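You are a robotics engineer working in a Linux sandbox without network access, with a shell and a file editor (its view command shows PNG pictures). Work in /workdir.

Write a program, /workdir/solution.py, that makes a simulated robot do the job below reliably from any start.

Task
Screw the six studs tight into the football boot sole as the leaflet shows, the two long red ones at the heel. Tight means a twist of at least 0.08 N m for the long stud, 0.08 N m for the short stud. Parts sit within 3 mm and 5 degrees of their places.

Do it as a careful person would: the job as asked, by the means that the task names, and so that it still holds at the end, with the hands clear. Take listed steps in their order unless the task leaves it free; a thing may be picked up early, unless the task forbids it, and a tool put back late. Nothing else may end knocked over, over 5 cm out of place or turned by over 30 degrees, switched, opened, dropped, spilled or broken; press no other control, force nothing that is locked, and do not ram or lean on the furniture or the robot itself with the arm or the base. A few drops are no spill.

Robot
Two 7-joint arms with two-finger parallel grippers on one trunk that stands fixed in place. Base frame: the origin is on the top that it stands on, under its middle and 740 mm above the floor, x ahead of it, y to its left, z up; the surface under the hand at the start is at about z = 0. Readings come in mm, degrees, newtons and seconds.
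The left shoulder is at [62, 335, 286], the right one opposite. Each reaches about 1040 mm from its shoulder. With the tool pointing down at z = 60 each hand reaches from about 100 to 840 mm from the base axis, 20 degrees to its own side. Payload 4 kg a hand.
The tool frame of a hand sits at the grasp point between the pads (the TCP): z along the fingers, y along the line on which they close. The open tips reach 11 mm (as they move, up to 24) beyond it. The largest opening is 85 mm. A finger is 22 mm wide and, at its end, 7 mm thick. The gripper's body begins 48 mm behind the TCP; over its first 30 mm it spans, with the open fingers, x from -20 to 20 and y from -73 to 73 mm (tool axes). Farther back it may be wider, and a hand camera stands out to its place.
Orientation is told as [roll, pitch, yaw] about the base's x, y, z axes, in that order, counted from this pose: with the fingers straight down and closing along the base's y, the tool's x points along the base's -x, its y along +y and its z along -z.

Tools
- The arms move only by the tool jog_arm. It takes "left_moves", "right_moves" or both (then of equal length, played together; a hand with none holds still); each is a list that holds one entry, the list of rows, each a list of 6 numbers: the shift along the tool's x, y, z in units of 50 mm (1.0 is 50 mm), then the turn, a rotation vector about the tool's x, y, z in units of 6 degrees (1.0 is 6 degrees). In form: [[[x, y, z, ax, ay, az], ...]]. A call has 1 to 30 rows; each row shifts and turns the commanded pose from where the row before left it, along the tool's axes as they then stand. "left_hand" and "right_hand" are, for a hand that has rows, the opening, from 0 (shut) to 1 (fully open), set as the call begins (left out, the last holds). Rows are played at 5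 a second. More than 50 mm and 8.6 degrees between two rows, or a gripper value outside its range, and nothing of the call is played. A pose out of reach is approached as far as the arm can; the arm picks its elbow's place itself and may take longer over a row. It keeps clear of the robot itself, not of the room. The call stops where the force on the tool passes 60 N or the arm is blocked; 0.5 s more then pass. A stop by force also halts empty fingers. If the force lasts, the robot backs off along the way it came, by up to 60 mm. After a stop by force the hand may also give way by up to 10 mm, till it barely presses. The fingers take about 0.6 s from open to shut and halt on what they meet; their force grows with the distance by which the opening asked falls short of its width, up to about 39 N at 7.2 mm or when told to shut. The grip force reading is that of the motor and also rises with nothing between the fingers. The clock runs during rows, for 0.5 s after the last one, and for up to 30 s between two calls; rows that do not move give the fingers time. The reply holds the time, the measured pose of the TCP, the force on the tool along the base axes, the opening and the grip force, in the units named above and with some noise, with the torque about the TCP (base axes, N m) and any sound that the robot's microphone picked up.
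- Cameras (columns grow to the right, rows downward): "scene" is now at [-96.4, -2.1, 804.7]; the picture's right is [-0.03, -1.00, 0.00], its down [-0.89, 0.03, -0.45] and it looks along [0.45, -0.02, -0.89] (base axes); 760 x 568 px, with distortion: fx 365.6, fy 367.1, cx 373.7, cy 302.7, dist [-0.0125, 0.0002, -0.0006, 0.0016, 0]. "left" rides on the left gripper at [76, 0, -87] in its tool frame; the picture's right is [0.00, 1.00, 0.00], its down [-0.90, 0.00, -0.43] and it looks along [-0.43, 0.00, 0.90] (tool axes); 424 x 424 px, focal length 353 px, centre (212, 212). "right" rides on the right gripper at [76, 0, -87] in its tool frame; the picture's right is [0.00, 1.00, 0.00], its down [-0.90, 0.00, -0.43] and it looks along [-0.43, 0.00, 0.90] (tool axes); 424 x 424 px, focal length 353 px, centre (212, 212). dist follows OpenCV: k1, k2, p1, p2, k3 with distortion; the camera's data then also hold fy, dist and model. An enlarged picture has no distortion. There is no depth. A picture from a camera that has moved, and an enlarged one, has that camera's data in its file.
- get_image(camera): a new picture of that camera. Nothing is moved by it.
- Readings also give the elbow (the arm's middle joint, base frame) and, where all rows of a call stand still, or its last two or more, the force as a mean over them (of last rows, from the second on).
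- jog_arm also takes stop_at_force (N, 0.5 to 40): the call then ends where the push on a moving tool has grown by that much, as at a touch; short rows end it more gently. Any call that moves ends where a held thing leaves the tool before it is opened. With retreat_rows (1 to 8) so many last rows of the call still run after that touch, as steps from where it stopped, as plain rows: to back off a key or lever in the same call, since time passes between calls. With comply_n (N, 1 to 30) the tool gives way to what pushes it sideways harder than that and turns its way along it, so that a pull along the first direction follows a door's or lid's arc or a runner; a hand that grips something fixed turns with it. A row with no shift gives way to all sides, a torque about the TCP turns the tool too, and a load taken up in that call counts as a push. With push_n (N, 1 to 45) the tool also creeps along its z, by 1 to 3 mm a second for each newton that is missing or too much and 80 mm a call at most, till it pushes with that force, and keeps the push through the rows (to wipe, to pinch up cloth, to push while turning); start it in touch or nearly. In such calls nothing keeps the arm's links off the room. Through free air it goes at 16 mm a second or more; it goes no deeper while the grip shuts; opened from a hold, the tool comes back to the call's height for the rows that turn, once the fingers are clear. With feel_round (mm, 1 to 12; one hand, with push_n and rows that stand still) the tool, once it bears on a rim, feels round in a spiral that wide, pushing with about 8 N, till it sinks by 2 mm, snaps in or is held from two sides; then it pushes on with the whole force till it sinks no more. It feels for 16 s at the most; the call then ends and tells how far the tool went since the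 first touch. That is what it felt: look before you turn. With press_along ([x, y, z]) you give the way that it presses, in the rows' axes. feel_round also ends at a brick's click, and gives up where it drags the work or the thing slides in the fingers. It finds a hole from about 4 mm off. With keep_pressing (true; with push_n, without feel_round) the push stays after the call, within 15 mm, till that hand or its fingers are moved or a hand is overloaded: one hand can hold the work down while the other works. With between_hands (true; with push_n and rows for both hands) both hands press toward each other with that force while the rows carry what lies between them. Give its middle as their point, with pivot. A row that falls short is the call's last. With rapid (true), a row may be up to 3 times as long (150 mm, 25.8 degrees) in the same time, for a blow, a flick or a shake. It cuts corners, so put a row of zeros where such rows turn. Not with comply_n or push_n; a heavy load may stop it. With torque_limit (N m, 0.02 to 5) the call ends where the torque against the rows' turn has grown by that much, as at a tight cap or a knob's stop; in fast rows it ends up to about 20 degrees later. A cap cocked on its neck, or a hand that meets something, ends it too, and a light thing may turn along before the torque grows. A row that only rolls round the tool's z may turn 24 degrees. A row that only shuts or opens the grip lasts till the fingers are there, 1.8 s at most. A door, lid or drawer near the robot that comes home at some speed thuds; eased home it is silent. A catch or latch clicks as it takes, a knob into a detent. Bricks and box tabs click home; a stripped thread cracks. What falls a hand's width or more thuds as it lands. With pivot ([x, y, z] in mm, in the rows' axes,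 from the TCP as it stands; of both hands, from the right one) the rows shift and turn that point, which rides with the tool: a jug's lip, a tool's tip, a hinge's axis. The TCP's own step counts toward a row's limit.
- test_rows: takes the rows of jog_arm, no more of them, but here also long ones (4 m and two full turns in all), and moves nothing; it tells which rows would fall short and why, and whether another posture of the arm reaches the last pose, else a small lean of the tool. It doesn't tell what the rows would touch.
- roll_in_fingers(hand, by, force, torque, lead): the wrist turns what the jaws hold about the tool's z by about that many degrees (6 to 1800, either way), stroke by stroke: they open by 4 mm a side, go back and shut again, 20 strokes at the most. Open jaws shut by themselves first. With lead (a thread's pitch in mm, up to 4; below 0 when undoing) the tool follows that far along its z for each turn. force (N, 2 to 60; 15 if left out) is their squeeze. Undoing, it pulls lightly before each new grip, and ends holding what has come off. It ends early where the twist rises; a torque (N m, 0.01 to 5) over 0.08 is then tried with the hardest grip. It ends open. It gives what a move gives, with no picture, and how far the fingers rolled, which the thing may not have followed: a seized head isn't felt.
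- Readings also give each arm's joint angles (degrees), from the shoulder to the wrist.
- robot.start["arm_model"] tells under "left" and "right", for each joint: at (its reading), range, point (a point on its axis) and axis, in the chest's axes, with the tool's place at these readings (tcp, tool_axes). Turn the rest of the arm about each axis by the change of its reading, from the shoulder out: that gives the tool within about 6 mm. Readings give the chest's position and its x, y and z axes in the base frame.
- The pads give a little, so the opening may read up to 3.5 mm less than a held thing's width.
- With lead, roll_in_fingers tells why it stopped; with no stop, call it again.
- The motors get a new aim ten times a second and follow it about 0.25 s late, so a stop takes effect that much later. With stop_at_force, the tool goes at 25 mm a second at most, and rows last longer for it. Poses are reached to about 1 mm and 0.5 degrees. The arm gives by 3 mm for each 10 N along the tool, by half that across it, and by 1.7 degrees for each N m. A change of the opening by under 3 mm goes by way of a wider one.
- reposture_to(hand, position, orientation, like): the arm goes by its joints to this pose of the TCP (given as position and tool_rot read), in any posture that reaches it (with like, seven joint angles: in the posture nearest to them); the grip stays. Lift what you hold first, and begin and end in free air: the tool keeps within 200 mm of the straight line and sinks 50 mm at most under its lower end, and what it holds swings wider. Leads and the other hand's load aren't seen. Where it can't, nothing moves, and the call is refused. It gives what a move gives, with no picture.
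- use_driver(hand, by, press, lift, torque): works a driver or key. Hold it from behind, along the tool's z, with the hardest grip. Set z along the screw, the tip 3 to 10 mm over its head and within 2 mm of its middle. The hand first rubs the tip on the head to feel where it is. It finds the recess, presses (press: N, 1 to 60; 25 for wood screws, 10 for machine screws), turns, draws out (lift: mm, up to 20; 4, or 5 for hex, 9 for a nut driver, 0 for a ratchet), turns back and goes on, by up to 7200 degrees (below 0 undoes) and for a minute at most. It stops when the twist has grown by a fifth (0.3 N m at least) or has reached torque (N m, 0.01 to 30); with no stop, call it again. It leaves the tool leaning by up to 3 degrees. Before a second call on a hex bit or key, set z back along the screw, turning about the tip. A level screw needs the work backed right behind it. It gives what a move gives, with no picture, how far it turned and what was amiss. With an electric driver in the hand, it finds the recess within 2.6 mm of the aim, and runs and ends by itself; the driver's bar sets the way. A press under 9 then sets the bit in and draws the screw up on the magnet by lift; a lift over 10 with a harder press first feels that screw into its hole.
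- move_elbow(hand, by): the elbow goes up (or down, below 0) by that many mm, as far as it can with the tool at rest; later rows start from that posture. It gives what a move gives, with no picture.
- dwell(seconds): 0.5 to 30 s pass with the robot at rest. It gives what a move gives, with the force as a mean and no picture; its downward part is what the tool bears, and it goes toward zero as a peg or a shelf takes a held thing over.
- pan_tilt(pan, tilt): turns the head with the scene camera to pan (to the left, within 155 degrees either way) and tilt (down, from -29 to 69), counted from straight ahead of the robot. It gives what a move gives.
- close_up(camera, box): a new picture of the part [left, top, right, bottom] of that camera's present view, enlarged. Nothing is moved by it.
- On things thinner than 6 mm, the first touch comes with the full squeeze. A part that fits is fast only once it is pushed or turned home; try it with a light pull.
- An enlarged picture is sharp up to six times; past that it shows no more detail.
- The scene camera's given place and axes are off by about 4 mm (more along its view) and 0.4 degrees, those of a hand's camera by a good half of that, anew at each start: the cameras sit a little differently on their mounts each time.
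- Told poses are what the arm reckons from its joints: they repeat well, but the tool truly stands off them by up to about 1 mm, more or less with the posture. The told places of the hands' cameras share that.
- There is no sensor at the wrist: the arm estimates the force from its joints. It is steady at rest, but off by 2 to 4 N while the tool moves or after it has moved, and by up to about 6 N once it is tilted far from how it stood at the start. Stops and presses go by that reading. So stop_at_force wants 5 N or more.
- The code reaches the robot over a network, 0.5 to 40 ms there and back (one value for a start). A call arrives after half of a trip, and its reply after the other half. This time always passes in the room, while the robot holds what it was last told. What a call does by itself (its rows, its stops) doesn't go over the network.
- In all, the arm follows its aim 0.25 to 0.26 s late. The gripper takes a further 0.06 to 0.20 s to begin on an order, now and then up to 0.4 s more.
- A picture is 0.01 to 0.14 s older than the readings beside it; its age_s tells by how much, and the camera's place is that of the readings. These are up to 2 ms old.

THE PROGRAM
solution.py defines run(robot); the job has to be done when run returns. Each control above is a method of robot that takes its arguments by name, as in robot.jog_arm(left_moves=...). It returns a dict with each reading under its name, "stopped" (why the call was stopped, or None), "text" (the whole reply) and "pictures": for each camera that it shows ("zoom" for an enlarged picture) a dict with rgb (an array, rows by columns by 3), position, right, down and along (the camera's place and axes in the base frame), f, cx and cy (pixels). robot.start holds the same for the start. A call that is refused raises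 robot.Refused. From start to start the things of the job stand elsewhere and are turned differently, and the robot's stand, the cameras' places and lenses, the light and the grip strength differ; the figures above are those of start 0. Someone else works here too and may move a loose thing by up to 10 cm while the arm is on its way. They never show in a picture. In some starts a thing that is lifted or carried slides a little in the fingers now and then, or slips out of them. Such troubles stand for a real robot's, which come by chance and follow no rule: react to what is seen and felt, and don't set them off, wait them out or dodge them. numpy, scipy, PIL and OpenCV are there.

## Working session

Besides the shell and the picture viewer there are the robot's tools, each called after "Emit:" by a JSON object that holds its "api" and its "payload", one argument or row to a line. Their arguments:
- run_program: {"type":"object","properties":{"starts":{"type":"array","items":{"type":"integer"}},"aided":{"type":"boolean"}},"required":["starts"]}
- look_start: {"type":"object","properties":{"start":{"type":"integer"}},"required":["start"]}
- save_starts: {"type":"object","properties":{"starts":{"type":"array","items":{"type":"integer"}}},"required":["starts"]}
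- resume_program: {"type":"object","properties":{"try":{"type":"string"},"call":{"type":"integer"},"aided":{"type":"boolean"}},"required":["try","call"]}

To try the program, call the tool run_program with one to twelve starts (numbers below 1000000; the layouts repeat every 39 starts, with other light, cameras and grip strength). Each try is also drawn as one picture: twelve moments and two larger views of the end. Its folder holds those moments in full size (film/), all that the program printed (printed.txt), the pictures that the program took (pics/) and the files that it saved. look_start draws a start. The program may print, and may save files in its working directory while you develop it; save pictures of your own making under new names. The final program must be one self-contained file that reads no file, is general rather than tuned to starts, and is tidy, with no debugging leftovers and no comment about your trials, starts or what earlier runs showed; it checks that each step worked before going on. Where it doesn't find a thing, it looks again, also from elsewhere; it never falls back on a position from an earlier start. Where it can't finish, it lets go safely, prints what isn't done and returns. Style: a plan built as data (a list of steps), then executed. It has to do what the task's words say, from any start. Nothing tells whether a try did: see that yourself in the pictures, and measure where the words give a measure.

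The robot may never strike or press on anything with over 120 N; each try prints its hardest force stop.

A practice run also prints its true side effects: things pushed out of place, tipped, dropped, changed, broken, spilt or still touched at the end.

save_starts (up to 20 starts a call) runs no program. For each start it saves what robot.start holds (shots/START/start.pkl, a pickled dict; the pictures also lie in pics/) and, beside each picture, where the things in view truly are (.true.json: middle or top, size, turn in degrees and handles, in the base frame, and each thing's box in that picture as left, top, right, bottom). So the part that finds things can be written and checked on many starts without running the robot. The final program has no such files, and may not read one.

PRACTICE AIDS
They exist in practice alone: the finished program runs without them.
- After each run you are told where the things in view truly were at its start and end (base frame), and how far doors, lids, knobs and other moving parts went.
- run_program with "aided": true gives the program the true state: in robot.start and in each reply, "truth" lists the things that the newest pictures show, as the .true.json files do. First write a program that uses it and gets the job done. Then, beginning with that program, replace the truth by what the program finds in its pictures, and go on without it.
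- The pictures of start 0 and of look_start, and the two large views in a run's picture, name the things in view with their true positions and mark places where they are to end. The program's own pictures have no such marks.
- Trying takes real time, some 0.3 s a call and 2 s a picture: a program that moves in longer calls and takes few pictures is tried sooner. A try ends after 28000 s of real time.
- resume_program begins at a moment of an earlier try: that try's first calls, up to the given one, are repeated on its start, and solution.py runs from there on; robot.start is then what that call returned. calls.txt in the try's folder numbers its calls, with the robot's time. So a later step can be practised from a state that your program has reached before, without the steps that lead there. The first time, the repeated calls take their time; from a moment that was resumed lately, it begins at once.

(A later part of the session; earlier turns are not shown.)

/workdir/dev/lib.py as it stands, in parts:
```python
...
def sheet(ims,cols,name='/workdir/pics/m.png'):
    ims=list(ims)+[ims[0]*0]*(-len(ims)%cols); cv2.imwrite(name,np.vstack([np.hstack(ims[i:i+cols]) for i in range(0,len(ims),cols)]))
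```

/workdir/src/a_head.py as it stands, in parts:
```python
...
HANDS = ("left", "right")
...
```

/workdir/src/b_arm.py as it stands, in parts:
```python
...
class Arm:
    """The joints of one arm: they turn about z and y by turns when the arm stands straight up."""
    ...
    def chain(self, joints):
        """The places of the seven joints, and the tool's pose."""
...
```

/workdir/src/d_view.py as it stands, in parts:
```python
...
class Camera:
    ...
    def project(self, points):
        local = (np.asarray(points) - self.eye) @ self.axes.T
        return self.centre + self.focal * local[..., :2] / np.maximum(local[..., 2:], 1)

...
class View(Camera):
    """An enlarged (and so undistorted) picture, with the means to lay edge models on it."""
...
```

```bash
cd /workdir; cat src/c_shapes.py src/d_view.py; cat dev/lib.py dev/exp.py
```

```text
# ---------------------------------------------------------------- edge models of the parts

def ring(radius, z, count):
    """Edge points (place and direction) along a circle."""
    c, s, _ = turn(2, np.arange(count) * 360 / count)[:, :, 0].T
    return np.column_stack([radius * c, radius * s, np.full(count, z), -s, c, 0 * c])


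def line(start, end, count):
    start, end = np.array(start, float), np.array(end, float)
    share = (np.arange(count)[:, None] + 0.5) / count
    return np.hstack([start + share * (end - start), np.tile(unit(end - start), (count, 1))])


def prism(radius_below, radius_above, bottom, top, sides):
    """A convex solid as rows of planes: normal . point <= offset."""
    slope = (radius_below - radius_above) / (top - bottom)
    c, s, _ = turn(2, (np.arange(sides) + 0.5) * 360 / sides)[:, :, 0].T
    walls = np.column_stack([c, s, np.full(sides, slope), np.full(sides, radius_below + slope * bottom)])
    return np.vstack([walls / np.hypot(1, slope), [0, 0, 1, top], [0, 0, -1, -bottom]])


def block(low, high):
    return np.column_stack([np.vstack([np.eye(3), -np.eye(3)]), np.r_[high, -np.array(low, float)]])


def placed(pose, solid):
    normals = solid[:, :3] @ pose[:3, :3].T
    return np.column_stack([normals, solid[:, 3] + normals @ pose[:3, 3]])


def hidden(points, eye, solids):
    """Which points lie behind one of the solids, seen from the eye."""
    result = np.zeros(len(points), bool)
    for solid in solids:
        rate = (eye - points) @ solid[:, :3].T + 1e-9
        share = (solid[:, 3] - 0.12 - points @ solid[:, :3].T) / rate
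        result |= np.where(rate < 0, share, 0).max(1).clip(0) < np.where(rate > 0, share, 1).min(1).clip(None, 1)
    return result


@dataclass
class Shape:
    edges: np.ndarray
    solids: list

    def seen(self, pose, eye, blockers=()):
        """The edge points that show from the eye, in the shape's own frame."""
        solids = [placed(pose, solid) for solid in self.solids] + list(blockers)
        return self.edges[~hidden(carry(pose, self.edges[:, :3]), eye, solids)]


def stud_shape(top):
    corners = CORNER_RADIUS * turn(2, np.arange(7) * 60)[:, :2, 0]
    edges = [ring(FLANGE_RADIUS, 0, 48), ring(FLANGE_RADIUS, 1.25, 48), ring(7.25, top, 24), ring(6.2, top + 2.2, 30),
             ring(THREAD_RADIUS, 1 - THREAD_LENGTH, 12)]
    for a, b in zip(corners, corners[1:]):
        edges += [line([*a, FLANGE_TOP], [*a, top], int(top / 1.5)), line([*a, top], [*b, top], 6),
                  line([*a, FLANGE_TOP], [*b, FLANGE_TOP], 6)]
    solids = [prism(FLANGE_RADIUS, FLANGE_RADIUS, 0, 1.25, 24), prism(FLANGE_RADIUS, 8.3, 1.25, FLANGE_TOP, 24),
              prism(FLAT_RADIUS, FLAT_RADIUS, 1.25, top, 6), prism(7.25, 6.2, top, top + 2.2, 24),
              prism(6.2, 2.5, top + 2.2, top + DOME_HEIGHT, 24),
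              prism(THREAD_RADIUS, THREAD_RADIUS, 1 - THREAD_LENGTH, 0, 12)]
    return Shape(np.vstack(edges), solids)


def socket_shape():
    edges = [ring(10.85, 0, 48), ring(10.85, -1.45, 48), ring(5.0, 0, 36), ring(3.8, 0, 24)]
    return Shape(np.vstack(edges), [prism(10.85, 10.85, -3, 0, 24)])


def holder_shape():
    half = HOLDER_HALF
    sides = [line(spin @ [half, 4 - half, 0], spin @ [half, half - 4, 0], 16) for spin in turn(2, np.arange(4) * 90)]
    return Shape(np.vstack(sides + [ring(2.9, 0, 24)]), [])


def open_pads_shape():
    """The outline of the open pads as their own camera sees it."""
    edges = []
    for side in (-1, 1):
        inner, outer, tip = side * FULL_OPENING / 2, side * (FULL_OPENING / 2 + 8.4), fingertip(FULL_OPENING)
        edges += [line([9.7, inner, tip], [9.7, outer, tip], 8), line([9.7, inner, tip], [-9.7, inner, tip], 12),
                  line([-9.7, inner, tip], [-9.7, inner, tip - 30], 12),
                  line([9.7, outer, tip], [9.7, outer, tip - 20], 10)]
    return Shape(np.vstack(edges), [])


def pad_solids(tool, opening):
    tip, inner = fingertip(opening) + 0.3, opening / 2 - 0.3
    return [placed(tool, block([-PAD_HALF_WIDTH - 0.3, low, tip - 90], [PAD_HALF_WIDTH + 0.3, low + 14, tip]))
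            for low in (inner, -inner - 14)]


STUD_SHAPES = {kind: stud_shape(top) for kind, top in HEX_TOP.items()}
SOCKET_SHAPE, HOLDER_SHAPE, PADS_SHAPE = socket_shape(), holder_shape(), open_pads_shape()


# ---------------------------------------------------------------- pictures

class Camera:
    """A pinhole camera in the base frame."""

    def __init__(self, eye, axes, focal, centre, size):
        self.eye, self.axes, self.focal = np.array(eye, float), np.array(axes, float), focal
        self.centre, self.size = np.array(centre) - 0.5, np.array(size)

    def project(self, points):
        local = (np.asarray(points) - self.eye) @ self.axes.T
        return self.centre + self.focal * local[..., :2] / np.maximum(local[..., 2:], 1)

    def shows(self, points, border=0):
        pixels = self.project(points)
        return ((pixels >= border) & (pixels <= self.size - 1 - border)).all(-1)

    def hit(self, pixel, point, normal=UP):
        """Where a pixel's ray meets the plane through the point."""
        ray = np.append((pixel - self.centre) / self.focal, 1) @ self.axes
        return self.eye + ray * ((point - self.eye) @ normal) / (ray @ normal)

    def scale(self, point):
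        """Pixels per mm at a point."""
        return self.focal / max((point - self.eye) @ self.axes[2], 1)


class View(Camera):
    """An enlarged (and so undistorted) picture, with the means to lay edge models on it."""

    def __init__(self, picture, eye):
        self.rgb = picture["rgb"]
        super().__init__(eye, [picture[name] for name in ("right", "down", "along")], picture["f"],
                         (picture["cx"], picture["cy"]), self.rgb.shape[1::-1])
        smooth = cv2.GaussianBlur(np.sqrt(self.rgb.astype(np.float32)), (0, 0), 1.1)
        self.slopes = [cv2.Sobel(smooth, -1, 1, 0) / 8, cv2.Sobel(smooth, -1, 0, 1) / 8]
        self.faint = 0.04 + 2.5 * float(np.median(np.linalg.norm(self.slopes[0], axis=-1)))

    def trace(self, edges, pose):
        """Pixels and picture normals of edge points."""
        pixels = self.project(carry(pose, edges[:, :3]))
        along = unit(self.project(carry(pose, edges[:, :3] + 0.01 * edges[:, 3:])) - pixels)
        return pixels, along[:, ::-1] * [1, -1]

    def nearest_edges(self, pixels, normals, reach):
        """For each pixel, the way along its normal to a picture edge, and how clear that edge is (0 to 1)."""
        steps = np.arange(-reach - 1, reach + 1.1, 0.5)
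        places = (pixels[:, None] + steps[:, None] * normals[:, None]).astype(np.float32)
        dx, dy = (cv2.remap(slope, places, None, cv2.INTER_LINEAR) for slope in self.slopes)
        nx, ny = normals.T[:, :, None, None]
        across = np.linalg.norm(dx * nx + dy * ny, axis=-1)
        sideways = np.linalg.norm(dx * ny - dy * nx, axis=-1)
        clear = across ** 2 / (across ** 2 + self.faint ** 2 + 4 * sideways ** 2)
        before, middle, after = across[:, :-2], across[:, 1:-1], across[:, 2:]
        peaks = (middle >= before) & (middle > after)
        merit = peaks * clear[:, 1:-1] * middle ** 0.25 * np.exp(-0.5 * (steps[1:-1] / reach) ** 2)
        best = np.arange(len(pixels)), merit.argmax(1)
        nudge = 0.25 * (before - after)[best] / np.minimum((before - 2 * middle + after)[best], -1e-6)
        return steps[1:-1][best[1]] + nudge.clip(-0.5, 0.5), (peaks * clear[:, 1:-1])[best]

    def refine(self, shape, guess, slack, reaches, blockers=()):
        """Fit a pose to the picture's edges. The slack gives the expected errors along and about the base axes.

        Returns the share of the shape's visible edges that the picture shows, and the pose.
        """
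        def posed(change):
            return frame(guess[:3, 3] + change[:3],
                         Rotation.from_rotvec(change[3:], degrees=True).as_matrix() @ guess[:3, :3])

        change, stiffness = np.zeros(6), 1 / np.square(slack)
        for reach in reaches:
            edges = shape.seen(posed(change), self.eye, blockers)
            edges = edges[self.shows(carry(posed(change), edges[:, :3]), 3)]
            if len(edges) < 20:
                return 0.0, guess
            pixels, normals = self.trace(edges, posed(change))
            gaps, clear = self.nearest_edges(pixels, normals, reach)
            moved = [self.project(carry(posed(change + 0.01 * e), edges[:, :3])) for e in np.eye(6)]
            rates = np.sum((moved - pixels) * normals, axis=-1).T / 0.01
            step = np.zeros(6)
            for tolerance in reach * np.array([0.6, 0.6, 0.3, 0.3]):
                weighted = rates.T * clear / (1 + ((gaps - rates @ step) / tolerance) ** 2)
                step = np.linalg.solve(weighted @ rates + np.diag(stiffness), weighted @ gaps - stiffness * change)
            change = change + step
        return float(np.mean(clear * np.exp(-((gaps - rates @ step) / 1.3) ** 2))), posed(change)

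    def edge_maps(self, shrink):
        """Small, widened maps of the picture's edges, one for each of twelve directions."""
        dx, dy = self.slopes
        xx, xy, yy = (dx * dx).sum(-1), (dx * dy).sum(-1), (dy * dy).sum(-1)
        wide = cv2.GaussianBlur(xx + yy, (0, 0), 3)
        maps = []
        for c, s, _ in turn(2, np.arange(12) * 15)[:, :, 0].astype(np.float32):
            across = c * c * xx + 2 * c * s * xy + s * s * yy
            clear = across / (across + 2 * self.faint ** 2 + 6 * (xx + yy - across) + 0.3 * wide)
            clear = cv2.dilate(clear, np.ones((shrink + 1 | 1,) * 2, np.uint8))
            maps.append(cv2.GaussianBlur(clear, (0, 0), 0.6 * shrink)[::shrink, ::shrink])
        return np.array(maps)

    def locate(self, shape, guesses, reach, slack, blockers=(), normal=UP, tries=6):
        """Slide each guess by up to reach in the plane with the normal, then refine the most promising ones."""
        scale = self.scale(guesses[0][:3, 3])
        shrink = max(1, round(scale / 2.5))
        span = int(reach * scale / shrink) + 1
        maps = np.pad(self.edge_maps(shrink), ((0, 0), (span, span), (span, span)))
        windows = np.lib.stride_tricks.sliding_window_view(maps, (2 * span + 1,) * 2, axis=(1, 2))
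        found = []
        for guess in guesses:
            edges = shape.seen(guess, self.eye, blockers)
            edges = edges[self.shows(carry(guess, edges[:, :3]), shrink)]
            if len(edges) < 20:
                continue
            pixels, normals = self.trace(edges, guess)
            columns, rows = np.round(pixels / shrink).astype(int).T
            match = windows[np.round(heading(normals) / 15).astype(int) % 12, rows, columns].mean(0)
            shift = (np.array(np.unravel_index(match.argmax(), match.shape))[::-1] - span) * shrink
            place = self.hit(self.project(guess[:3, 3]) + shift, guess[:3, 3], normal)
            found.append((match.max(), frame(place, guess[:3, :3])))
        found.sort(key=lambda entry: -entry[0])
        reaches = np.maximum(scale * np.array([0.9, 0.7, 0.5, 0.35, 0.25, 0.2]), 1.5)
        fits = [self.refine(shape, pose, slack, reaches, blockers) for _, pose in found[:tries]]
        return max(fits, key=lambda fit: fit[0], default=(0.0, guesses[0]))


import pickle, glob, json, time, sys, os
for _f in sorted(glob.glob('/workdir/src/*.py')): exec(compile(open(_f).read(),_f,'exec'))
np.set_printoptions(precision=2,suppress=True,linewidth=170)
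def tool_of(l,h): return frame(l[h+'_position'],Rotation.from_euler('xyz',l[h+'_tool_rot'],degrees=True).as_matrix()@FINGERS_DOWN)
def overlay(v,items,sc=1,text=''):
    im=(255*(v.rgb[...,::-1]/255.)**.7).astype(np.uint8); im=cv2.resize(im,None,fx=sc,fy=sc,interpolation=cv2.INTER_AREA if sc<1 else cv2.INTER_CUBIC)
    for shape,pose,*b in items:
        for u in (v.project(carry(pose,shape.seen(pose,v.eye,*b)[:,:3]))+.5)*sc-.5: cv2.circle(im,(int(u[0]*16),int(u[1]*16)),12,(0,255,0),-1,cv2.LINE_AA,4)
    cv2.putText(im,text,(3,14),0,.45,(0,255,255)); return im
def sheet(ims,cols,name='/workdir/pics/m.png'):
    ims=list(ims)+[ims[0]*0]*(-len(ims)%cols); cv2.imwrite(name,np.vstack([np.hstack(ims[i:i+cols]) for i in range(0,len(ims),cols)]))
import pickle, time
np.set_printoptions(precision=2,suppress=True,linewidth=170); warnings.simplefilter('ignore')
class X:
    def __init__(s,robot):
        s.r=robot; s.last=robot.start; s.D=[]; s.off={'left':np.array([.1,-2.16,1.]),'right':np.array([2,-3,1.])}
        m=robot.start.get('arm_model')
        if m: s.arms={h:Arm(m[h],np.array(robot.start['chest position'])) for h in HANDS}
    def call(s,n,**k):
        o=getattr(s.r,n)(**k)
        if 'left_position' in o: s.last=o
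        return o
    def tool(s,h): return frame(s.last[h+'_position'],Rotation.from_euler('xyz',s.last[h+'_tool_rot'],degrees=True).as_matrix()@FINGERS_DOWN)
    def goq(s,h,q):
        T=s.arms[h].chain(np.array(q,float))[1]
        o=s.call('reposture_to',hand=h,position=T[:3,3].tolist(),orientation=Rotation.from_matrix(T[:3,:3]@FINGERS_DOWN).as_euler('xyz',degrees=True).tolist(),like=[float(v) for v in q])
        print('goq',h,np.round(q),o[h+'_joint angles'],o['t'],o['stopped'])
    def go(s,h,T,q3=0,bend=1): s.goq(h,s.arms[h].solve(T,q3,bend))
    def jog(s,h,G,step=25,still=0,grip=None,quiet=False,**k):
        T=s.tool(h); d=G[:3,3]-T[:3,3]; rv=Rotation.from_matrix(T[:3,:3].T@G[:3,:3]).as_rotvec(degrees=True)
        n=int(max(1,np.ceil(np.linalg.norm(d)/step),np.ceil(np.linalg.norm(rv)/8)))
        rows=[[*((T[:3,:3]@Rotation.from_rotvec(rv*i/n,degrees=True).as_matrix()).T@d/n/50),*(rv/n/6)] for i in range(n)]+[[0]*6]*still
        if grip is not None: k[h+'_hand']=grip/85.3
        o=s.call('jog_arm',**{h+'_moves':[np.array(rows,float).tolist()]},**k); T=s.tool(h)
        if not quiet: print('jog',d,'err',T[:3,3]-G[:3,3],Rotation.from_matrix(T[:3,:3]@G[:3,:3].T).as_rotvec(degrees=True),'F',o[h+'_wrist_force'],'w',o[h+'_grip_width'],o['stopped'] or '')
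        return o
    def grip(s,h,w,n=4):
        o=s.call('jog_arm',**{h+'_moves':[[[0]*6]*n],h+'_hand':w/85.3}); print('grip',w,o[h+'_grip_width'],o[h+'_grip_force'],o[h+'_wrist_force'],o[h+'_position'],o['stopped'] or ''); return o
    def look(s,h,P=None,half=24,tag=''):
        T=s.tool(h); eye=carry(T,[CAMERA_PLACE+s.off[h]])[0]; box=[0,0,424,424]
        if P is not None:
            c=Camera(eye,CAMERA_AXES@T[:3,:3].T,352.9,(212,212),(424,424)); r=int(max(36,half*c.scale(P))); u=np.clip(c.project(P),r,424-r).astype(int); box=[int(v) for v in (*(u-r),*(u+r))]
        o=s.call('close_up',camera=h,box=box); pic=o['pictures']['zoom']; s.truth=o.get('truth')
        s.D.append((tag,h,pic,{k:v for k,v in s.last.items() if k not in('pictures','truth')})); pickle.dump(s.D,open('geo.pkl','wb'))
        return View(pic,eye)
    def upright(s,h,kind,P,tag='up'):
        v=s.look(h,P+[0,0,5]); T=s.tool(h)
        sc,p=v.locate(STUD_SHAPES[kind],frame(P,turn(2,np.arange(0,60,10))),6,[3,3,2,3,3,10],pad_solids(T,s.last[h+'_grip_width'])); print('stud',round(sc,2),p[:3,3],p[:3,2],heading(p[:3,0])%60); return p
    def socket(s,h,P,block=[]):
        v=s.look(h,np.array(P,float),tag='sock'); T=s.tool(h)
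        sc,p=v.locate(SOCKET_SHAPE,[frame(P)],6,[3,3,2,.1,.1,.1],pad_solids(T,s.last[h+'_grip_width'])+block); print('socket',round(sc,2),p[:3,3]); return p[:3,3]
    def held(s,h,kind,G):
        T=s.tool(h); S=T@G; v=s.look(h,S[:3,3]+5*S[:3,2],tag='held')
        sc,p=v.locate(STUD_SHAPES[kind],[S@frame(rotation=turn(2,a)) for a in range(0,60,10)],3,[3,3,3,10,10,10],pad_solids(T,s.last[h+'_grip_width']),normal=v.axes[2]); G=inverse(T)@p; print('held',round(sc,2),G[:3,3],G[:3,2].round(3).tolist(),G[:3,0]); return G
    def say(s,o): print([l for l in o['text'].split('\n') if not l.startswith(('left_','right_','chest','head'))],o['stopped'])
    def studs(s): print([(t['centre'],t['yaw'],t['tilt']) for t in (s.truth or []) if t['name'].endswith('stud')] if isinstance(s.truth,list) else s.truth)
```

```bash
cd /workdir; cat solution.py | tail -40; cat dev/top.py dev/base.py; ls shots/0 shots/0/pics; cat shots/0/pics/*scene.true.json | head -c 3500
```

```text
        return o
    def grip(s,h,w,n=4):
        o=s.call('jog_arm',**{h+'_moves':[[[0]*6]*n],h+'_hand':w/85.3}); print('grip',w,o[h+'_grip_width'],o[h+'_grip_force'],o[h+'_wrist_force'],o[h+'_position'],o['stopped'] or ''); return o
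    def look(s,h,P=None,half=24,tag=''):
        T=s.tool(h); eye=carry(T,[CAMERA_PLACE+s.off[h]])[0]; box=[0,0,424,424]
        if P is not None:
            c=Camera(eye,CAMERA_AXES@T[:3,:3].T,352.9,(212,212),(424,424)); r=int(max(36,half*c.scale(P))); u=np.clip(c.project(P),r,424-r).astype(int); box=[int(v) for v in (*(u-r),*(u+r))]
        o=s.call('close_up',camera=h,box=box); pic=o['pictures']['zoom']; s.truth=o.get('truth')
        s.D.append((tag,h,pic,{k:v for k,v in s.last.items() if k not in('pictures','truth')})); pickle.dump(s.D,open('geo.pkl','wb'))
        return View(pic,eye)
    def upright(s,h,kind,P,tag='up'):
        v=s.look(h,P+[0,0,5]); T=s.tool(h)
        sc,p=v.locate(STUD_SHAPES[kind],frame(P,turn(2,np.arange(0,60,10))),6,[3,3,2,3,3,10],pad_solids(T,s.last[h+'_grip_width'])); print('stud',round(sc,2),p[:3,3],p[:3,2],heading(p[:3,0])%60); return p
    def socket(s,h,P,block=[]):
        v=s.look(h,np.array(P,float),tag='sock'); T=s.tool(h)
        sc,p=v.locate(SOCKET_SHAPE,[frame(P)],6,[3,3,2,.1,.1,.1],pad_solids(T,s.last[h+'_grip_width'])+block); print('socket',round(sc,2),p[:3,3]); return p[:3,3]
    def held(s,h,kind,G):
        T=s.tool(h); S=T@G; v=s.look(h,S[:3,3]+5*S[:3,2],tag='held')
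        sc,p=v.locate(STUD_SHAPES[kind],[S@frame(rotation=turn(2,a)) for a in range(0,60,10)],3,[3,3,3,10,10,10],pad_solids(T,s.last[h+'_grip_width']),normal=v.axes[2]); G=inverse(T)@p; print('held',round(sc,2),G[:3,3],G[:3,2].round(3).tolist(),G[:3,0]); return G
    def say(s,o): print([l for l in o['text'].split('\n') if not l.startswith(('left_','right_','chest','head'))],o['stopped'])
    def studs(s): print([(t['centre'],t['yaw'],t['tilt']) for t in (s.truth or []) if t['name'].endswith('stud')] if isinstance(s.truth,list) else s.truth)
def run(robot):
    x=X(robot); h='right'; C=np.array([398.6,62.1,58.0])
    H=x.held(h,'short',frame([0,0,27.4],turn(0,180)))
    tip=lambda: carry(x.tool(h)@H,[[0,0,-5.5]])[0]-C
    S=x.tool(h)@H; R=Rotation.align_vectors([UP],[S[:3,2]])[0].as_matrix()@S[:3,:3]
    for i in range(2): x.jog(h,frame(C+[0,0,7.5],R)@inverse(H),step=8,still=2,quiet=True)
    def rows(r,**k):
        o=x.call('jog_arm',right_moves=[r],**k); print('  tip',tip(),o[h+'_wrist_force'],o[h+'_tool_rot'],o['stopped'] or ''); return o
    Z=[0.]*6
    for a in (0,10,20,30,60,120):
        print('== turn',a)
        rows([[0,0,2/50,0,0,0]]*2+[Z]*3)
        if a: rows([[0,0,0,0,0,10/6]]*(a//10)+[Z]*3)
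        rows([[0,0,-2/50,0,0,0]]*2+[Z]*3)
        if tip()[2]<0.7: break
    x.grip(h,26); S=x.upright(h,'short',C+UP*4); x.studs()
    o=x.call('roll_in_fingers',hand=h,by=50,force=15,torque=0.15,lead=0.8); x.say(o); print(o[h+'_tool_rot'])
    o=x.call('roll_in_fingers',hand=h,by=200,force=15,torque=0.15,lead=0.8); x.say(o); print(o[h+'_tool_rot'])
    S=x.upright(h,'short',C+UP*4); x.studs()
import pickle,cv2,numpy as np,json,sys
def proj(pic,P):
    d=np.asarray(P,float)-pic['position']; z=d@pic['along']; x=d@pic['right']/z; y=d@pic['down']/z
    if 'dist' in pic:
        k1,k2,p1,p2,k3=pic['dist']; r=x*x+y*y; g=1+k1*r+k2*r*r+k3*r**3
        x,y=x*g+2*p1*x*y+p2*(r+2*x*x), y*g+p1*(r+2*y*y)+2*p2*x*y
    return np.stack([pic['cx']+pic['f']*x,pic['cy']+pic.get('fy',pic['f'])*y],-1)
if __name__=='__main__':
  ims=[]
  for s in map(int,sys.argv[1:]):
    d=pickle.load(open(f'shots/{s}/start.pkl','rb')); pic=d['pictures']['scene']
    X,Y=np.meshgrid(np.arange(900,-200,-4.),np.arange(1000,-900,-4.),indexing='ij')
    uv=proj(pic,np.stack([X,Y,X*0],-1)).astype(np.float32)
    im=cv2.remap(pic['rgb'][...,::-1].copy(),uv[...,0],uv[...,1],cv2.INTER_LINEAR)
    for y in range(-800,1000,200): cv2.line(im,(int((1000-y)/4),0),(int((1000-y)/4),8),(0,255,255)); cv2.putText(im,str(y),(int((1000-y)/4)-12,18),0,.3,(0,255,255))
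    for x in range(0,900,200): cv2.line(im,(0,int((900-x)/4)),(8,int((900-x)/4)),(0,255,255)); cv2.putText(im,str(x),(10,int((900-x)/4)),0,.3,(0,255,255))
    cv2.putText(im,str(s),(440,265),0,.5,(0,0,255)); ims.append(im)
  cv2.imwrite('pics/m.png',np.vstack([np.hstack(ims[i:i+3]) for i in range(0,len(ims),3)]))
import numpy as np, cv2, pickle
from scipy.spatial.transform import Rotation as Rot
R0 = np.diag([-1.0, 1.0, -1.0])
def rot_of(rpy): return Rot.from_euler('xyz', rpy, degrees=True).as_matrix() @ R0
def rpy_of(R): return Rot.from_matrix(R @ R0).as_euler('xyz', degrees=True)
class Bot:
    def __init__(s, robot):
        s.r = robot; s.last = robot.start; s.n = 0
    def pose(s, h): return np.array(s.last[h+'_position'], float), rot_of(s.last[h+'_tool_rot'])
    def call(s, name, **k):
        o = getattr(s.r, name)(**k)
        if 'left_position' in o: s.last = o
        return o
    def rows(s, p, R, q, Q, step=45., turn=8.):
        rv = Rot.from_matrix(R.T @ Q).as_rotvec()
        n = int(max(1, np.ceil(np.linalg.norm(q-p)/step), np.ceil(np.degrees(np.linalg.norm(rv))/turn)))
        out = []
        for i in range(n):
            Ri = R @ Rot.from_rotvec(rv*i/n).as_matrix()
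            out.append([float(v) for v in (*(Ri.T @ (q-p)/n/50), *(np.degrees(rv)/n/6))])
        return out
    def move(s, h, q, Q=None, step=45., turn=8., grip=None, **k):
        p, R = s.pose(h); Q = R if Q is None else Q
        rows = s.rows(p, R, np.array(q, float), Q, step, turn)
        if grip is not None: k[h+'_hand'] = grip
        for i in range(0, len(rows), 30):
            o = s.call('jog_arm', **{h+'_moves': [rows[i:i+30]]}, **k)
            if o['stopped']: print('STOP', o['stopped']); break
        p, R = s.pose(h)
        print(h, 'goal', np.round(q,1), np.round(rpy_of(Q),1), 'at', p, np.round(rpy_of(R),1), 'F', o[h+'_wrist_force'], 'w', o[h+'_grip_width'], o[h+'_joint angles'])
        return o
def project(pic, P):
    d = np.asarray(P, float) - pic['position']
    x, y, z = d @ pic['right'], d @ pic['down'], d @ pic['along']
    return np.stack([pic['cx'] + pic['f']*x/z, pic['cy'] + pic.get('fy', pic['f'])*y/z], -1)
def zoom(b, h, P, half=40):
    pic = b.call('get_image', camera=h)['pictures'][h]
    u = project(pic, P)
    o = b.call('close_up', camera=h, box=[int(u[0]-half),int(u[1]-half),int(u[0]+half),int(u[1]+half)])
    print(o['text'], {k:v for k,v in o['pictures']['zoom'].items() if k!='rgb'}, o['pictures']['zoom']['rgb'].shape)
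    return o['pictures']['zoom']
def aim(zdir, xhint):
    z=np.array(zdir,float); z/=np.linalg.norm(z); x=np.array(xhint,float); x-=z*(x@z); x/=np.linalg.norm(x)
    return np.column_stack([x,np.cross(z,x),z])
def repost(b,h,p,R,like=None):
    k={} if like is None else {'like':like}
    try:
        o=b.call('reposture_to',hand=h,position=[float(v) for v in p],orientation=[float(v) for v in rpy_of(R)],**k)
        print('repost',h,np.round(p),o['t'],o['stopped'],o[h+'_position'],o[h+'_tool_rot'],o[h+'_joint angles'])
        return o
    except b.r.Refused as e: print('REFUSED',e)
shots/0:
pics
start.pkl

shots/0/pics:
000_left.json
000_left.png
000_left.true.json
000_right.json
000_right.png
000_right.true.json
000_scene.json
000_scene.png
000_scene.true.json
{"time_s": 0.0, "things": [{"name": "boot sole", "centre": [306.0, 57.0, 29.0], "size": [273.0, 110.0, 58.0], "yaw": 20.0, "tilt": 0, "foot_top_z": [0.0, 58.0], "box": [306, 249, 382, 354]}, {"name": "long stud", "centre": [352.0, -445.0, 18.0], "size": [19.0, 19.0, 24.0], "yaw": 177.0, "tilt": 98, "foot_top_z": [3.0, 32.0], "box": [537, 275, 548, 282]}, {"name": "long stud", "centre": [250.0, 368.0, 21.0], "size": [19.0, 19.0, 24.0], "yaw": -10.0, "tilt": 0, "foot_top_z": [9.0, 34.0], "box": [203, 320, 214, 330]}, {"name": "short stud", "centre": [185.0, 207.0, 10.0], "size": [19.0, 19.0, 20.0], "yaw": 174.0, "tilt": 0, "foot_top_z": [0.0, 20.0], "box": [272, 347, 280, 356]}, {"name": "short stud", "centre": [187.0, -286.0, 10.0], "size": [19.0, 19.0, 20.0], "yaw": -131.0, "tilt": 0, "foot_top_z": [0.0, 20.0], "box": [486, 340, 494, 349]}, {"name": "short stud", "centre": [371.0, 269.0, 19.0], "size": [19.0, 19.0, 20.0], "yaw": -104.0, "tilt": 0, "foot_top_z": [9.0, 29.0], "box": [253, 276, 261, 283]}, {"name":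 "short stud", "centre": [224.0, -459.0, 19.0], "size": [19.0, 19.0, 20.0], "yaw": -175.0, "tilt": 0, "foot_top_z": [9.0, 29.0], "box": [556, 321, 567, 330]}, {"name": "second stud board", "centre": [310.0, -401.0, 11.0], "size": [200.0, 180.0, 21.0], "yaw": -91.0, "tilt": 0, "foot_top_z": [0.0, 21.0], "box": [481, 265, 575, 332]}, {"name": "studding leaflet", "centre": [620.0, 177.0, 133.0], "size": [420.0, 193.0, 265.0], "yaw": -92.0, "tilt": 0, "foot_top_z": [0.0, 265.0], "box": [190, 107, 375, 234]}, {"name": "stud board", "centre": [323.0, 298.0, 11.0], "size": [200.0, 180.0, 21.0], "yaw": -87.0, "tilt": 0, "foot_top_z": [0.0, 21.0], "box": [198, 266, 286, 338]}]}
```

View /workdir/start0/pics/000_scene.png

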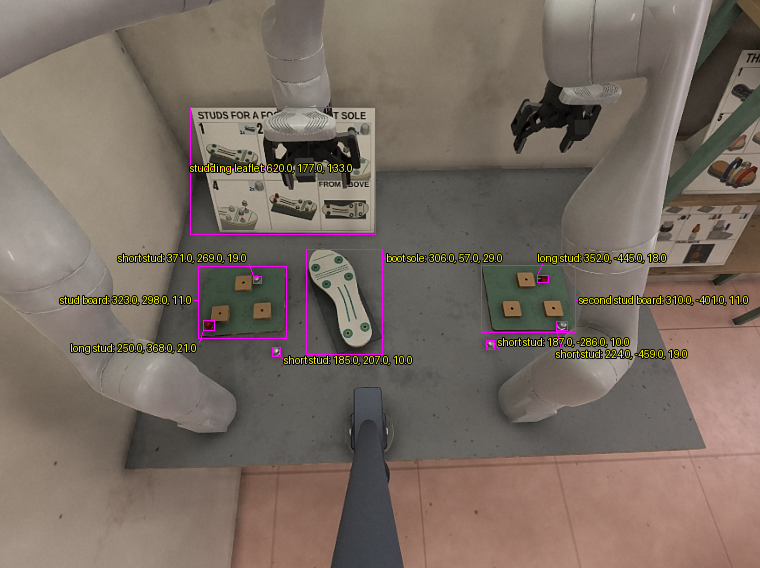

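```bash
cd /workdir; cat > /tmp/a.py <<'E'
exec(open('dev/lib.py').read())
for s in (2,7,15,23):
    D=pickle.load(open(f'runs/010_start{s}/scene.pkl','rb'))
    print(s,len(D),[(round(p['f']),round(p['cx']),round(p['cy']),p['rgb'].shape) for p,t in D])
    print(D[0][0].keys())
ims=[]
for s in (2,7,15,23):
    D=pickle.load(open(f'runs/010_start{s}/scene.pkl','rb'))
    ims.append(D[0][0]['rgb'][...,::-1])
sheet(ims,2)
for s in range(39):
    T=json.load(open(f'shots/{s}/pics/000_scene.true.json'))['things']
    for h in HANDS:
        for t in json.load(open(f'shots/{s}/pics/000_{h}.true.json'))['things']:
            if not any(t['name']==u['name'] and t['centre']==u['centre'] for u in T): T.append(t)
    g=lambda n:[(int(t['centre'][0]),int(t['centre'][1]),int(t['yaw'])) for t in T if t['name']==n]
    print(s,'sole',*g('boot sole'),'B',*g('stud board'),*g('second stud board'),'L',*g('studding leaflet'))
    print('    ',' '.join(f"{t['name'][0]}({t['centre'][0]:.0f},{t['centre'][1]:.0f},{t['centre'][2]:.0f})"+(f"t{t['tilt']}" if t['tilt'] else '') for t in T if t['name'].endswith('stud')))
E
python3 /tmp/a.py
```

```text
2 4 [(303, 376, 302, (568, 760, 3)), (897, 799, 299, (568, 760, 3)), (909, 333, 299, (568, 760, 3)), (902, -134, 299, (568, 760, 3))]
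dict_keys(['position', 'right', 'down', 'along', 'f', 'cx', 'cy', 'age_s', 'rgb'])
7 4 [(320, 376, 302, (568, 760, 3)), (948, 799, 299, (568, 760, 3)), (959, 333, 299, (568, 760, 3)), (953, -134, 299, (568, 760, 3))]
dict_keys(['position', 'right', 'down', 'along', 'f', 'cx', 'cy', 'age_s', 'rgb'])
15 4 [(330, 376, 302, (568, 760, 3)), (976, 800, 299, (568, 760, 3)), (987, 333, 299, (568, 760, 3)), (982, -134, 299, (568, 760, 3))]
dict_keys(['position', 'right', 'down', 'along', 'f', 'cx', 'cy', 'age_s', 'rgb'])
23 4 [(351, 376, 302, (568, 760, 3)), (1035, 800, 299, (568, 760, 3)), (1046, 333, 299, (568, 760, 3)), (1041, -134, 299, (568, 760, 3))]
dict_keys(['position', 'right', 'down', 'along', 'f', 'cx', 'cy', 'age_s', 'rgb'])
0 sole (306, 57, 20) B (323, 298, -87) (310, -401, -91) L (620, 177, -92)
     l(352,-445,18)t98 l(250,368,21) s(185,207,10) s(187,-286,10) s(371,269,19) s(224,-459,19)
1 sole (243, 131, 166) B (298, 445, -95) (339, -298, -57) L (622, 415, -93)
     l(373,-326,18)t98 l(230,473,21) s(286,300,9)t102 s(182,-152,10) s(443,429,10) s(165,-319,10)
2 sole (205, 116, -73) B (393, 414, -68) (302, -250, -88) L (632, 404, -89)
     l(431,-261,12) l(328,553,9)t98 s(305,363,10) s(309,-226,19) s(395,432,19) s(335,-360,10)
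3 sole (280, 159, 83) B (233, 469, -96) (263, -189, -108) L (547, 352, -99)
     l(301,-202,28) s(202,384,19) s(114,-171,10) s(367,530,10) s(109,-226,10)
4 sole (232, 112, 157) B (270, 433, -91) (263, -166, -95) L (538, 460, -96)
     l(303,-170,28) s(120,-165,10) s(317,471,19) s(161,-183,10)
5 sole (258, 100, -175) B (220, 370, -87) (246, -306, -90) L (542, 300, -83)
     l(368,-337,12) l(275,500,12) s(207,283,19) s(235,-180,10) s(264,411,19) s(294,-393,19)
6 sole (238, 120, -103) B (227, 500, -116) (281, -197, -108) L (557, 393, -95)
     l(329,-267,21) s(190,312,10) s(300,-116,18)t102 s(231,485,19)t51 s(131,-276,10)
7 sole (205, 194, 90) B (144, 516, -108) (216, -177, -88) L (447, 423, -100)
     l(222,-95,21) l(220,562,21) s(164,-25,10) s(249,508,10) s(61,-176,10)
8 sole (344, 66, -173) B (300, 315, -96) (298, -352, -90) L (616, 255, -89)
     l(373,-322,21) l(227,399,21) s(164,311,10) s(184,-302,10) s(306,334,19) s(195,-367,10)
9 sole (272, 96, -7) B (257, 409, -103) (273, -312, -73) L (557, 282, -92)
     l(333,-337,21) l(260,429,18)t98 s(272,306,19) s(266,-230,19) s(392,346,10) s(213,-404,19)
10 sole (349, 136, -146) B (354, 410, -79) (293, -256, -94) L (609, 408, -89)
     l(427,-250,12) l(268,420,21) s(176,351,10) s(214,-227,19) s(355,369,19) s(336,-356,19)
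11 sole (247, 77, 158) B (308, 428, -90) (350, -227, -63) L (606, 357, -96)
     l(354,-177,18)t98 s(291,284,9)t102 s(252,-206,18)t102 s(302,418,19) s(169,-322,10)
12 sole (355, 62, -14) B (307, 290, -94) (298, -365, -78) L (629, 313, -89)
     l(390,-314,12) l(352,366,21) s(230,216,19) s(312,-194,10) s(440,257,9)t102 s(324,-388,18)t44
13 sole (271, 127, -107) B (266, 411, -84) (304, -246, -92) L (561, 328, -89)
     l(301,-247,18)t98 l(302,572,12) s(296,353,19) s(238,-223,19) s(370,399,10) s(262,-355,10)
14 sole (270, 139, -81) B (331, 557, -102) (298, -152, -90) L (623, 441, -89)
     l(306,-224,21) s(223,428,9)t102 s(283,-130,19) s(313,552,19) s(257,-273,10)
15 sole (243, -40, 14) B (296, -463, -99) L (588, 114, -96)
     l(428,-432,12) l(215,355,12) s(211,136,19) s(252,-322,10)t180 s(299,188,19) s(221,-494,19)
16 sole (255, 138, -113) B (255, 546, -63) (298, -152, -90) L (557, 437, -81)
     l(424,-182,12) l(213,614,21) s(275,501,18)t102 s(387,-139,19) s(323,574,19) s(357,-245,19)
17 sole (312, 85, 56) B (342, 421, -90) (305, -234, -92) L (605, 399, -98)
     l(387,-295,21) s(243,285,10) s(221,-210,19) s(363,452,19) s(204,-373,10)
18 sole (260, 172, 153) B (268, 423, -77) (248, -252, -90) L (550, 388, -96)
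     l(361,-286,12) s(140,366,9)t102 s(167,-234,19) s(345,477,19) s(220,-343,19)
19 sole (233, 115, -86) B (310, 411, -94) (322, -252, -94) L (606, 326, -83)
     l(355,-284,21) s(282,332,19) s(161,-162,10) s(313,396,19) s(188,-331,10)
20 sole (300, 167, 32) B (325, 424, -84) (298, -202, -90) L (578, 449, -95)
     l(433,-229,9)t98 s(326,407,19) s(217,-110,19) s(387,476,19) s(295,-350,9)t102
21 sole (225, 120, 50) B (290, 404, -86) (259, -286, -83) L (537, 357, -96)
     l(301,-356,21) l(239,493,18)t99 s(142,305,10) s(115,-254,10) s(286,391,19) s(234,-429,10)
22 sole (257, 51, 47) B (308, 428, -90) (337, -238, -97) L (610, 333, -88)
     l(338,-239,21) s(302,301,10) s(246,-158,10) s(432,436,10)t180 s(240,-340,10)
23 sole (239, 210, 111) B (224, 507, -84) (198, -152, -90) L (485, 512, -89)
     l(328,-188,12) l(160,650,12) s(85,501,10) s(214,-36,10) s(254,647,10)t180 s(181,-298,9)t102
24 sole (329, 138, 75) B (363, 445, -113) (298, -202, -90) L (612, 381, -92)
     l(323,-244,18)t94 l(323,477,21) s(173,407,10) s(224,-57,9)t102 s(364,421,19) s(287,-349,9)t102
25 sole (327, 153, -60) B (284, 473, -69) (318, -212, -91) L (582, 347, -85)
     l(386,-173,18)t98 s(270,361,19) s(325,-142,19) s(368,487,19) s(248,-390,10)
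26 sole (227, 131, 109) B (226, 525, -96) (196, -143, -94) L
     l(332,-182,12) l(96,578,12) s(95,427,10) s(196,-55,19) s(258,484,18)t102 s(229,-294,9)t102
27 sole (299, 73, 178) B (280, 378, -114) (298, -352, -90) L (601, 292, -84)
     l(411,-321,12) l(270,401,21) s(265,190,10) s(354,-303,19) s(368,327,10) s(339,-500,9)t102
28 sole (280, 112, -11) B (289, 424, -80) (312, -263, -103) L (596, 391, -85)
     l(344,-313,18)t98 l(328,475,21) s(225,381,19) s(172,-214,10) s(429,450,10) s(174,-323,10)
29 sole (263, 108, -38) B (312, 508, -99) (248, -202, -90) L (553, 412, -87)
     l(282,-240,21) s(260,-145,19) s(288,501,19) s(111,-266,9)t102
30 sole (311, 75, -25) B (349, 405, -101) (298, -252, -90) L (589, 352, -85)
     l(409,-284,12) l(336,549,9)t98 s(239,369,10) s(223,-197,19) s(350,376,19) s(255,-348,19)
31 sole (283, 124, 123) B (276, 496, -87) (256, -169, -96) L (550, 472, -90)
     l(315,-144,21) l(215,577,21) s(217,345,9)t102 s(261,-99,18)t102 s(277,529,19) s(209,-338,10)
32 sole (252, 104, 159) B (300, 454, -111) (350, -285, -112) L (586, 288, -86)
     l(337,-364,21) l(233,499,21) s(246,379,19) s(320,-146,9)t102 s(368,411,19) s(228,-394,9)t102
33 sole (344, 155, -73) B (371, 475, -74) (295, -189, -90) L (618, 327, -91)
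     l(422,-234,12) l(222,542,12)t180 s(433,-119,9)t102 s(357,479,19) s(349,-289,19)
34 sole (288, 30, -151) B (241, 270, -93) (255, -410, -99) L (562, 199, -92)
     l(297,-352,21) l(246,422,12) s(319,219,19) s(243,-246,10) s(385,265,10) s(238,-447,18)t44
35 sole (220, 82, -102) B (258, 378, -90) (247, -297, -83) L (502, 318, -87)
     l(376,-314,12) l(257,490,12) s(153,368,10) s(267,-219,19) s(364,392,10) s(251,-439,10)
36 sole (317, 122, 10) B (331, 370, -111) (366, -256, -76) L (598, 259, -96)
     l(362,-250,18)t98 l(268,435,21) s(359,318,19) s(191,-267,10) s(432,315,9)t102 s(193,-435,10)
37 sole (200, -33, 74) B (260, -430, -93) L (509, 232, -98)
     l(385,-401,12) l(192,411,12) s(119,225,9)t102 s(302,-403,18)t43 s(248,259,19)
38 sole (244, 160, -81) B (261, 479, -97) (248, -202, -90) L (524, 393, -93)
     l(363,-196,12) l(169,610,9)t98 s(241,469,19) s(305,-152,19) s(306,510,18)t102 s(218,-317,10)
```

View /workdir/pics/m.png

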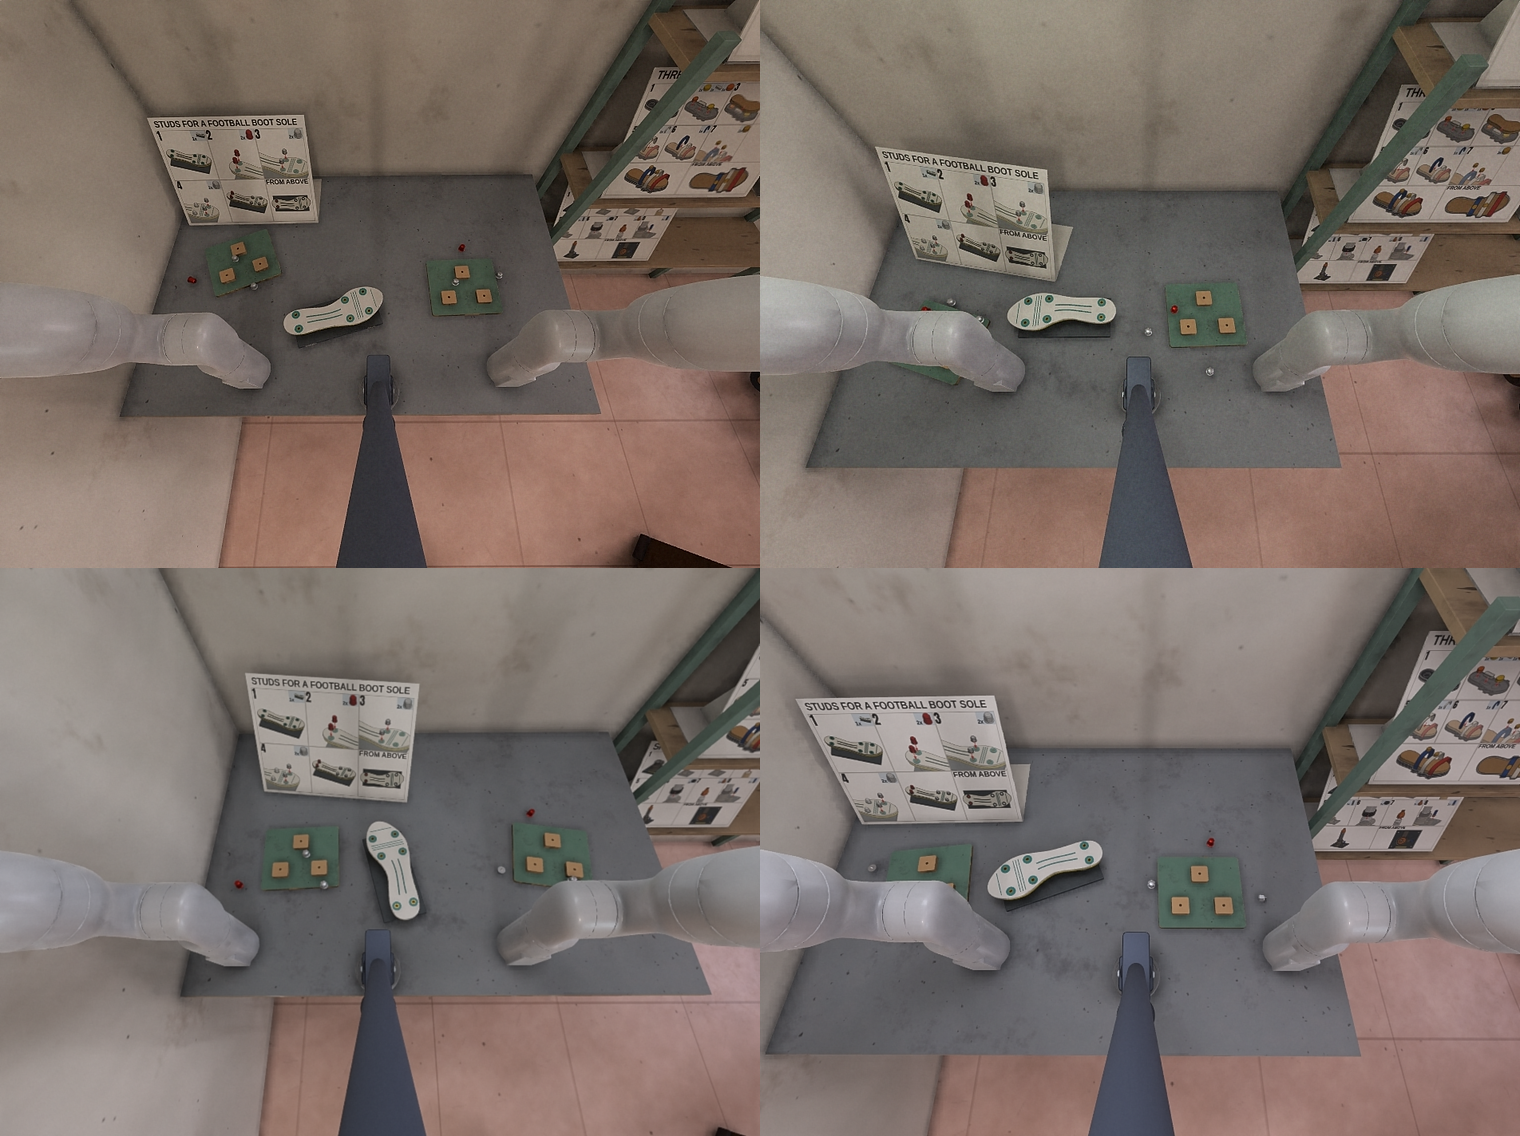

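```bash
cd /workdir; cat > /tmp/a.py <<'E'
exec(open('dev/lib.py').read())
ims=[]
for s,k in ((7,1),(7,2),(23,2),(15,3)):
    D=pickle.load(open(f'runs/010_start{s}/scene.pkl','rb'))
    p=D[k][0]; v=View(p,p['position']); im=p['rgb'][...,::-1].copy()
    for x in range(-100,700,100):
        for y in range(-700,800,100):
            u=v.project([x,y,0]); cv2.circle(im,(int(u[0]),int(u[1])),1,(0,255,255),-1)
            if y%200==0 and x%200==0: cv2.putText(im,f'{x},{y}',(int(u[0]),int(u[1])),0,.35,(0,255,255))
    ims.append(im); print(p['position'])
sheet(ims,2)
d=pickle.load(open('shots/0/start.pkl','rb')); A=Arm(d['arm_model']['left'],np.array(d['chest position'])); print(A.foot,A.links,A.signs,A.limits)
for h in HANDS:
    A=Arm(d['arm_model'][h],np.array(d['chest position'])); print(A.chain([0,-15,0,45,0,90,0]))
E
python3 /tmp/a.py
```

```text
[-100.1   -0.1  801.6]
[-100.1   -0.1  801.6]
[-100.1    0.1  801.6]
[-100.    -0.   801.7]
[ 60.1 330.1 157.5] [[ -0.02   5.35 128.3 ]
 [ -0.     6.41 210.45]
 [ -0.05  -6.4  210.33]
 [  0.03  -6.37 208.42]
 [ -0.07  -0.13 105.95]
 [ -0.03  -0.28 167.5 ]
 [ -0.01  -0.08 142.  ]] [-1.  1.  1.  1.  1.  1.  1.] [[-175.  175.]
 [-126.  126.]
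 [-175.  175.]
 [   2.  145.]
 [-175.  175.]
 [-117.  117.]
 [-175.  175.]]
(array([[ 60.1 , 330.1 , 157.5 ],
       [ 60.08, 335.45, 285.8 ],
       [  5.61, 341.86, 489.08],
       [-48.87, 335.46, 692.23],
       [ 55.36, 329.09, 872.71],
       [108.27, 328.96, 964.5 ],
       [253.34, 328.68, 880.77]]), array([[  0.5 ,   0.  ,   0.87, 376.32],
       [  0.  ,  -1.  ,   0.  , 328.61],
       [  0.87,   0.  ,  -0.5 , 809.78],
       [  0.  ,   0.  ,   0.  ,   1.  ]]))
(array([[  60.1 , -329.9 ,  157.5 ],
       [  60.09, -335.24,  285.8 ],
       [   5.69, -341.66,  489.03],
       [ -48.83, -335.32,  692.29],
       [  55.45, -328.93,  872.81],
       [ 108.43, -328.75,  964.52],
       [ 253.42, -328.61,  880.86]]), array([[   0.5 ,    0.  ,    0.87,  376.5 ],
       [   0.  ,   -1.  ,    0.  , -328.68],
       [   0.87,    0.  ,   -0.5 ,  809.83],
       [   0.  ,    0.  ,    0.  ,    1.  ]]))
```

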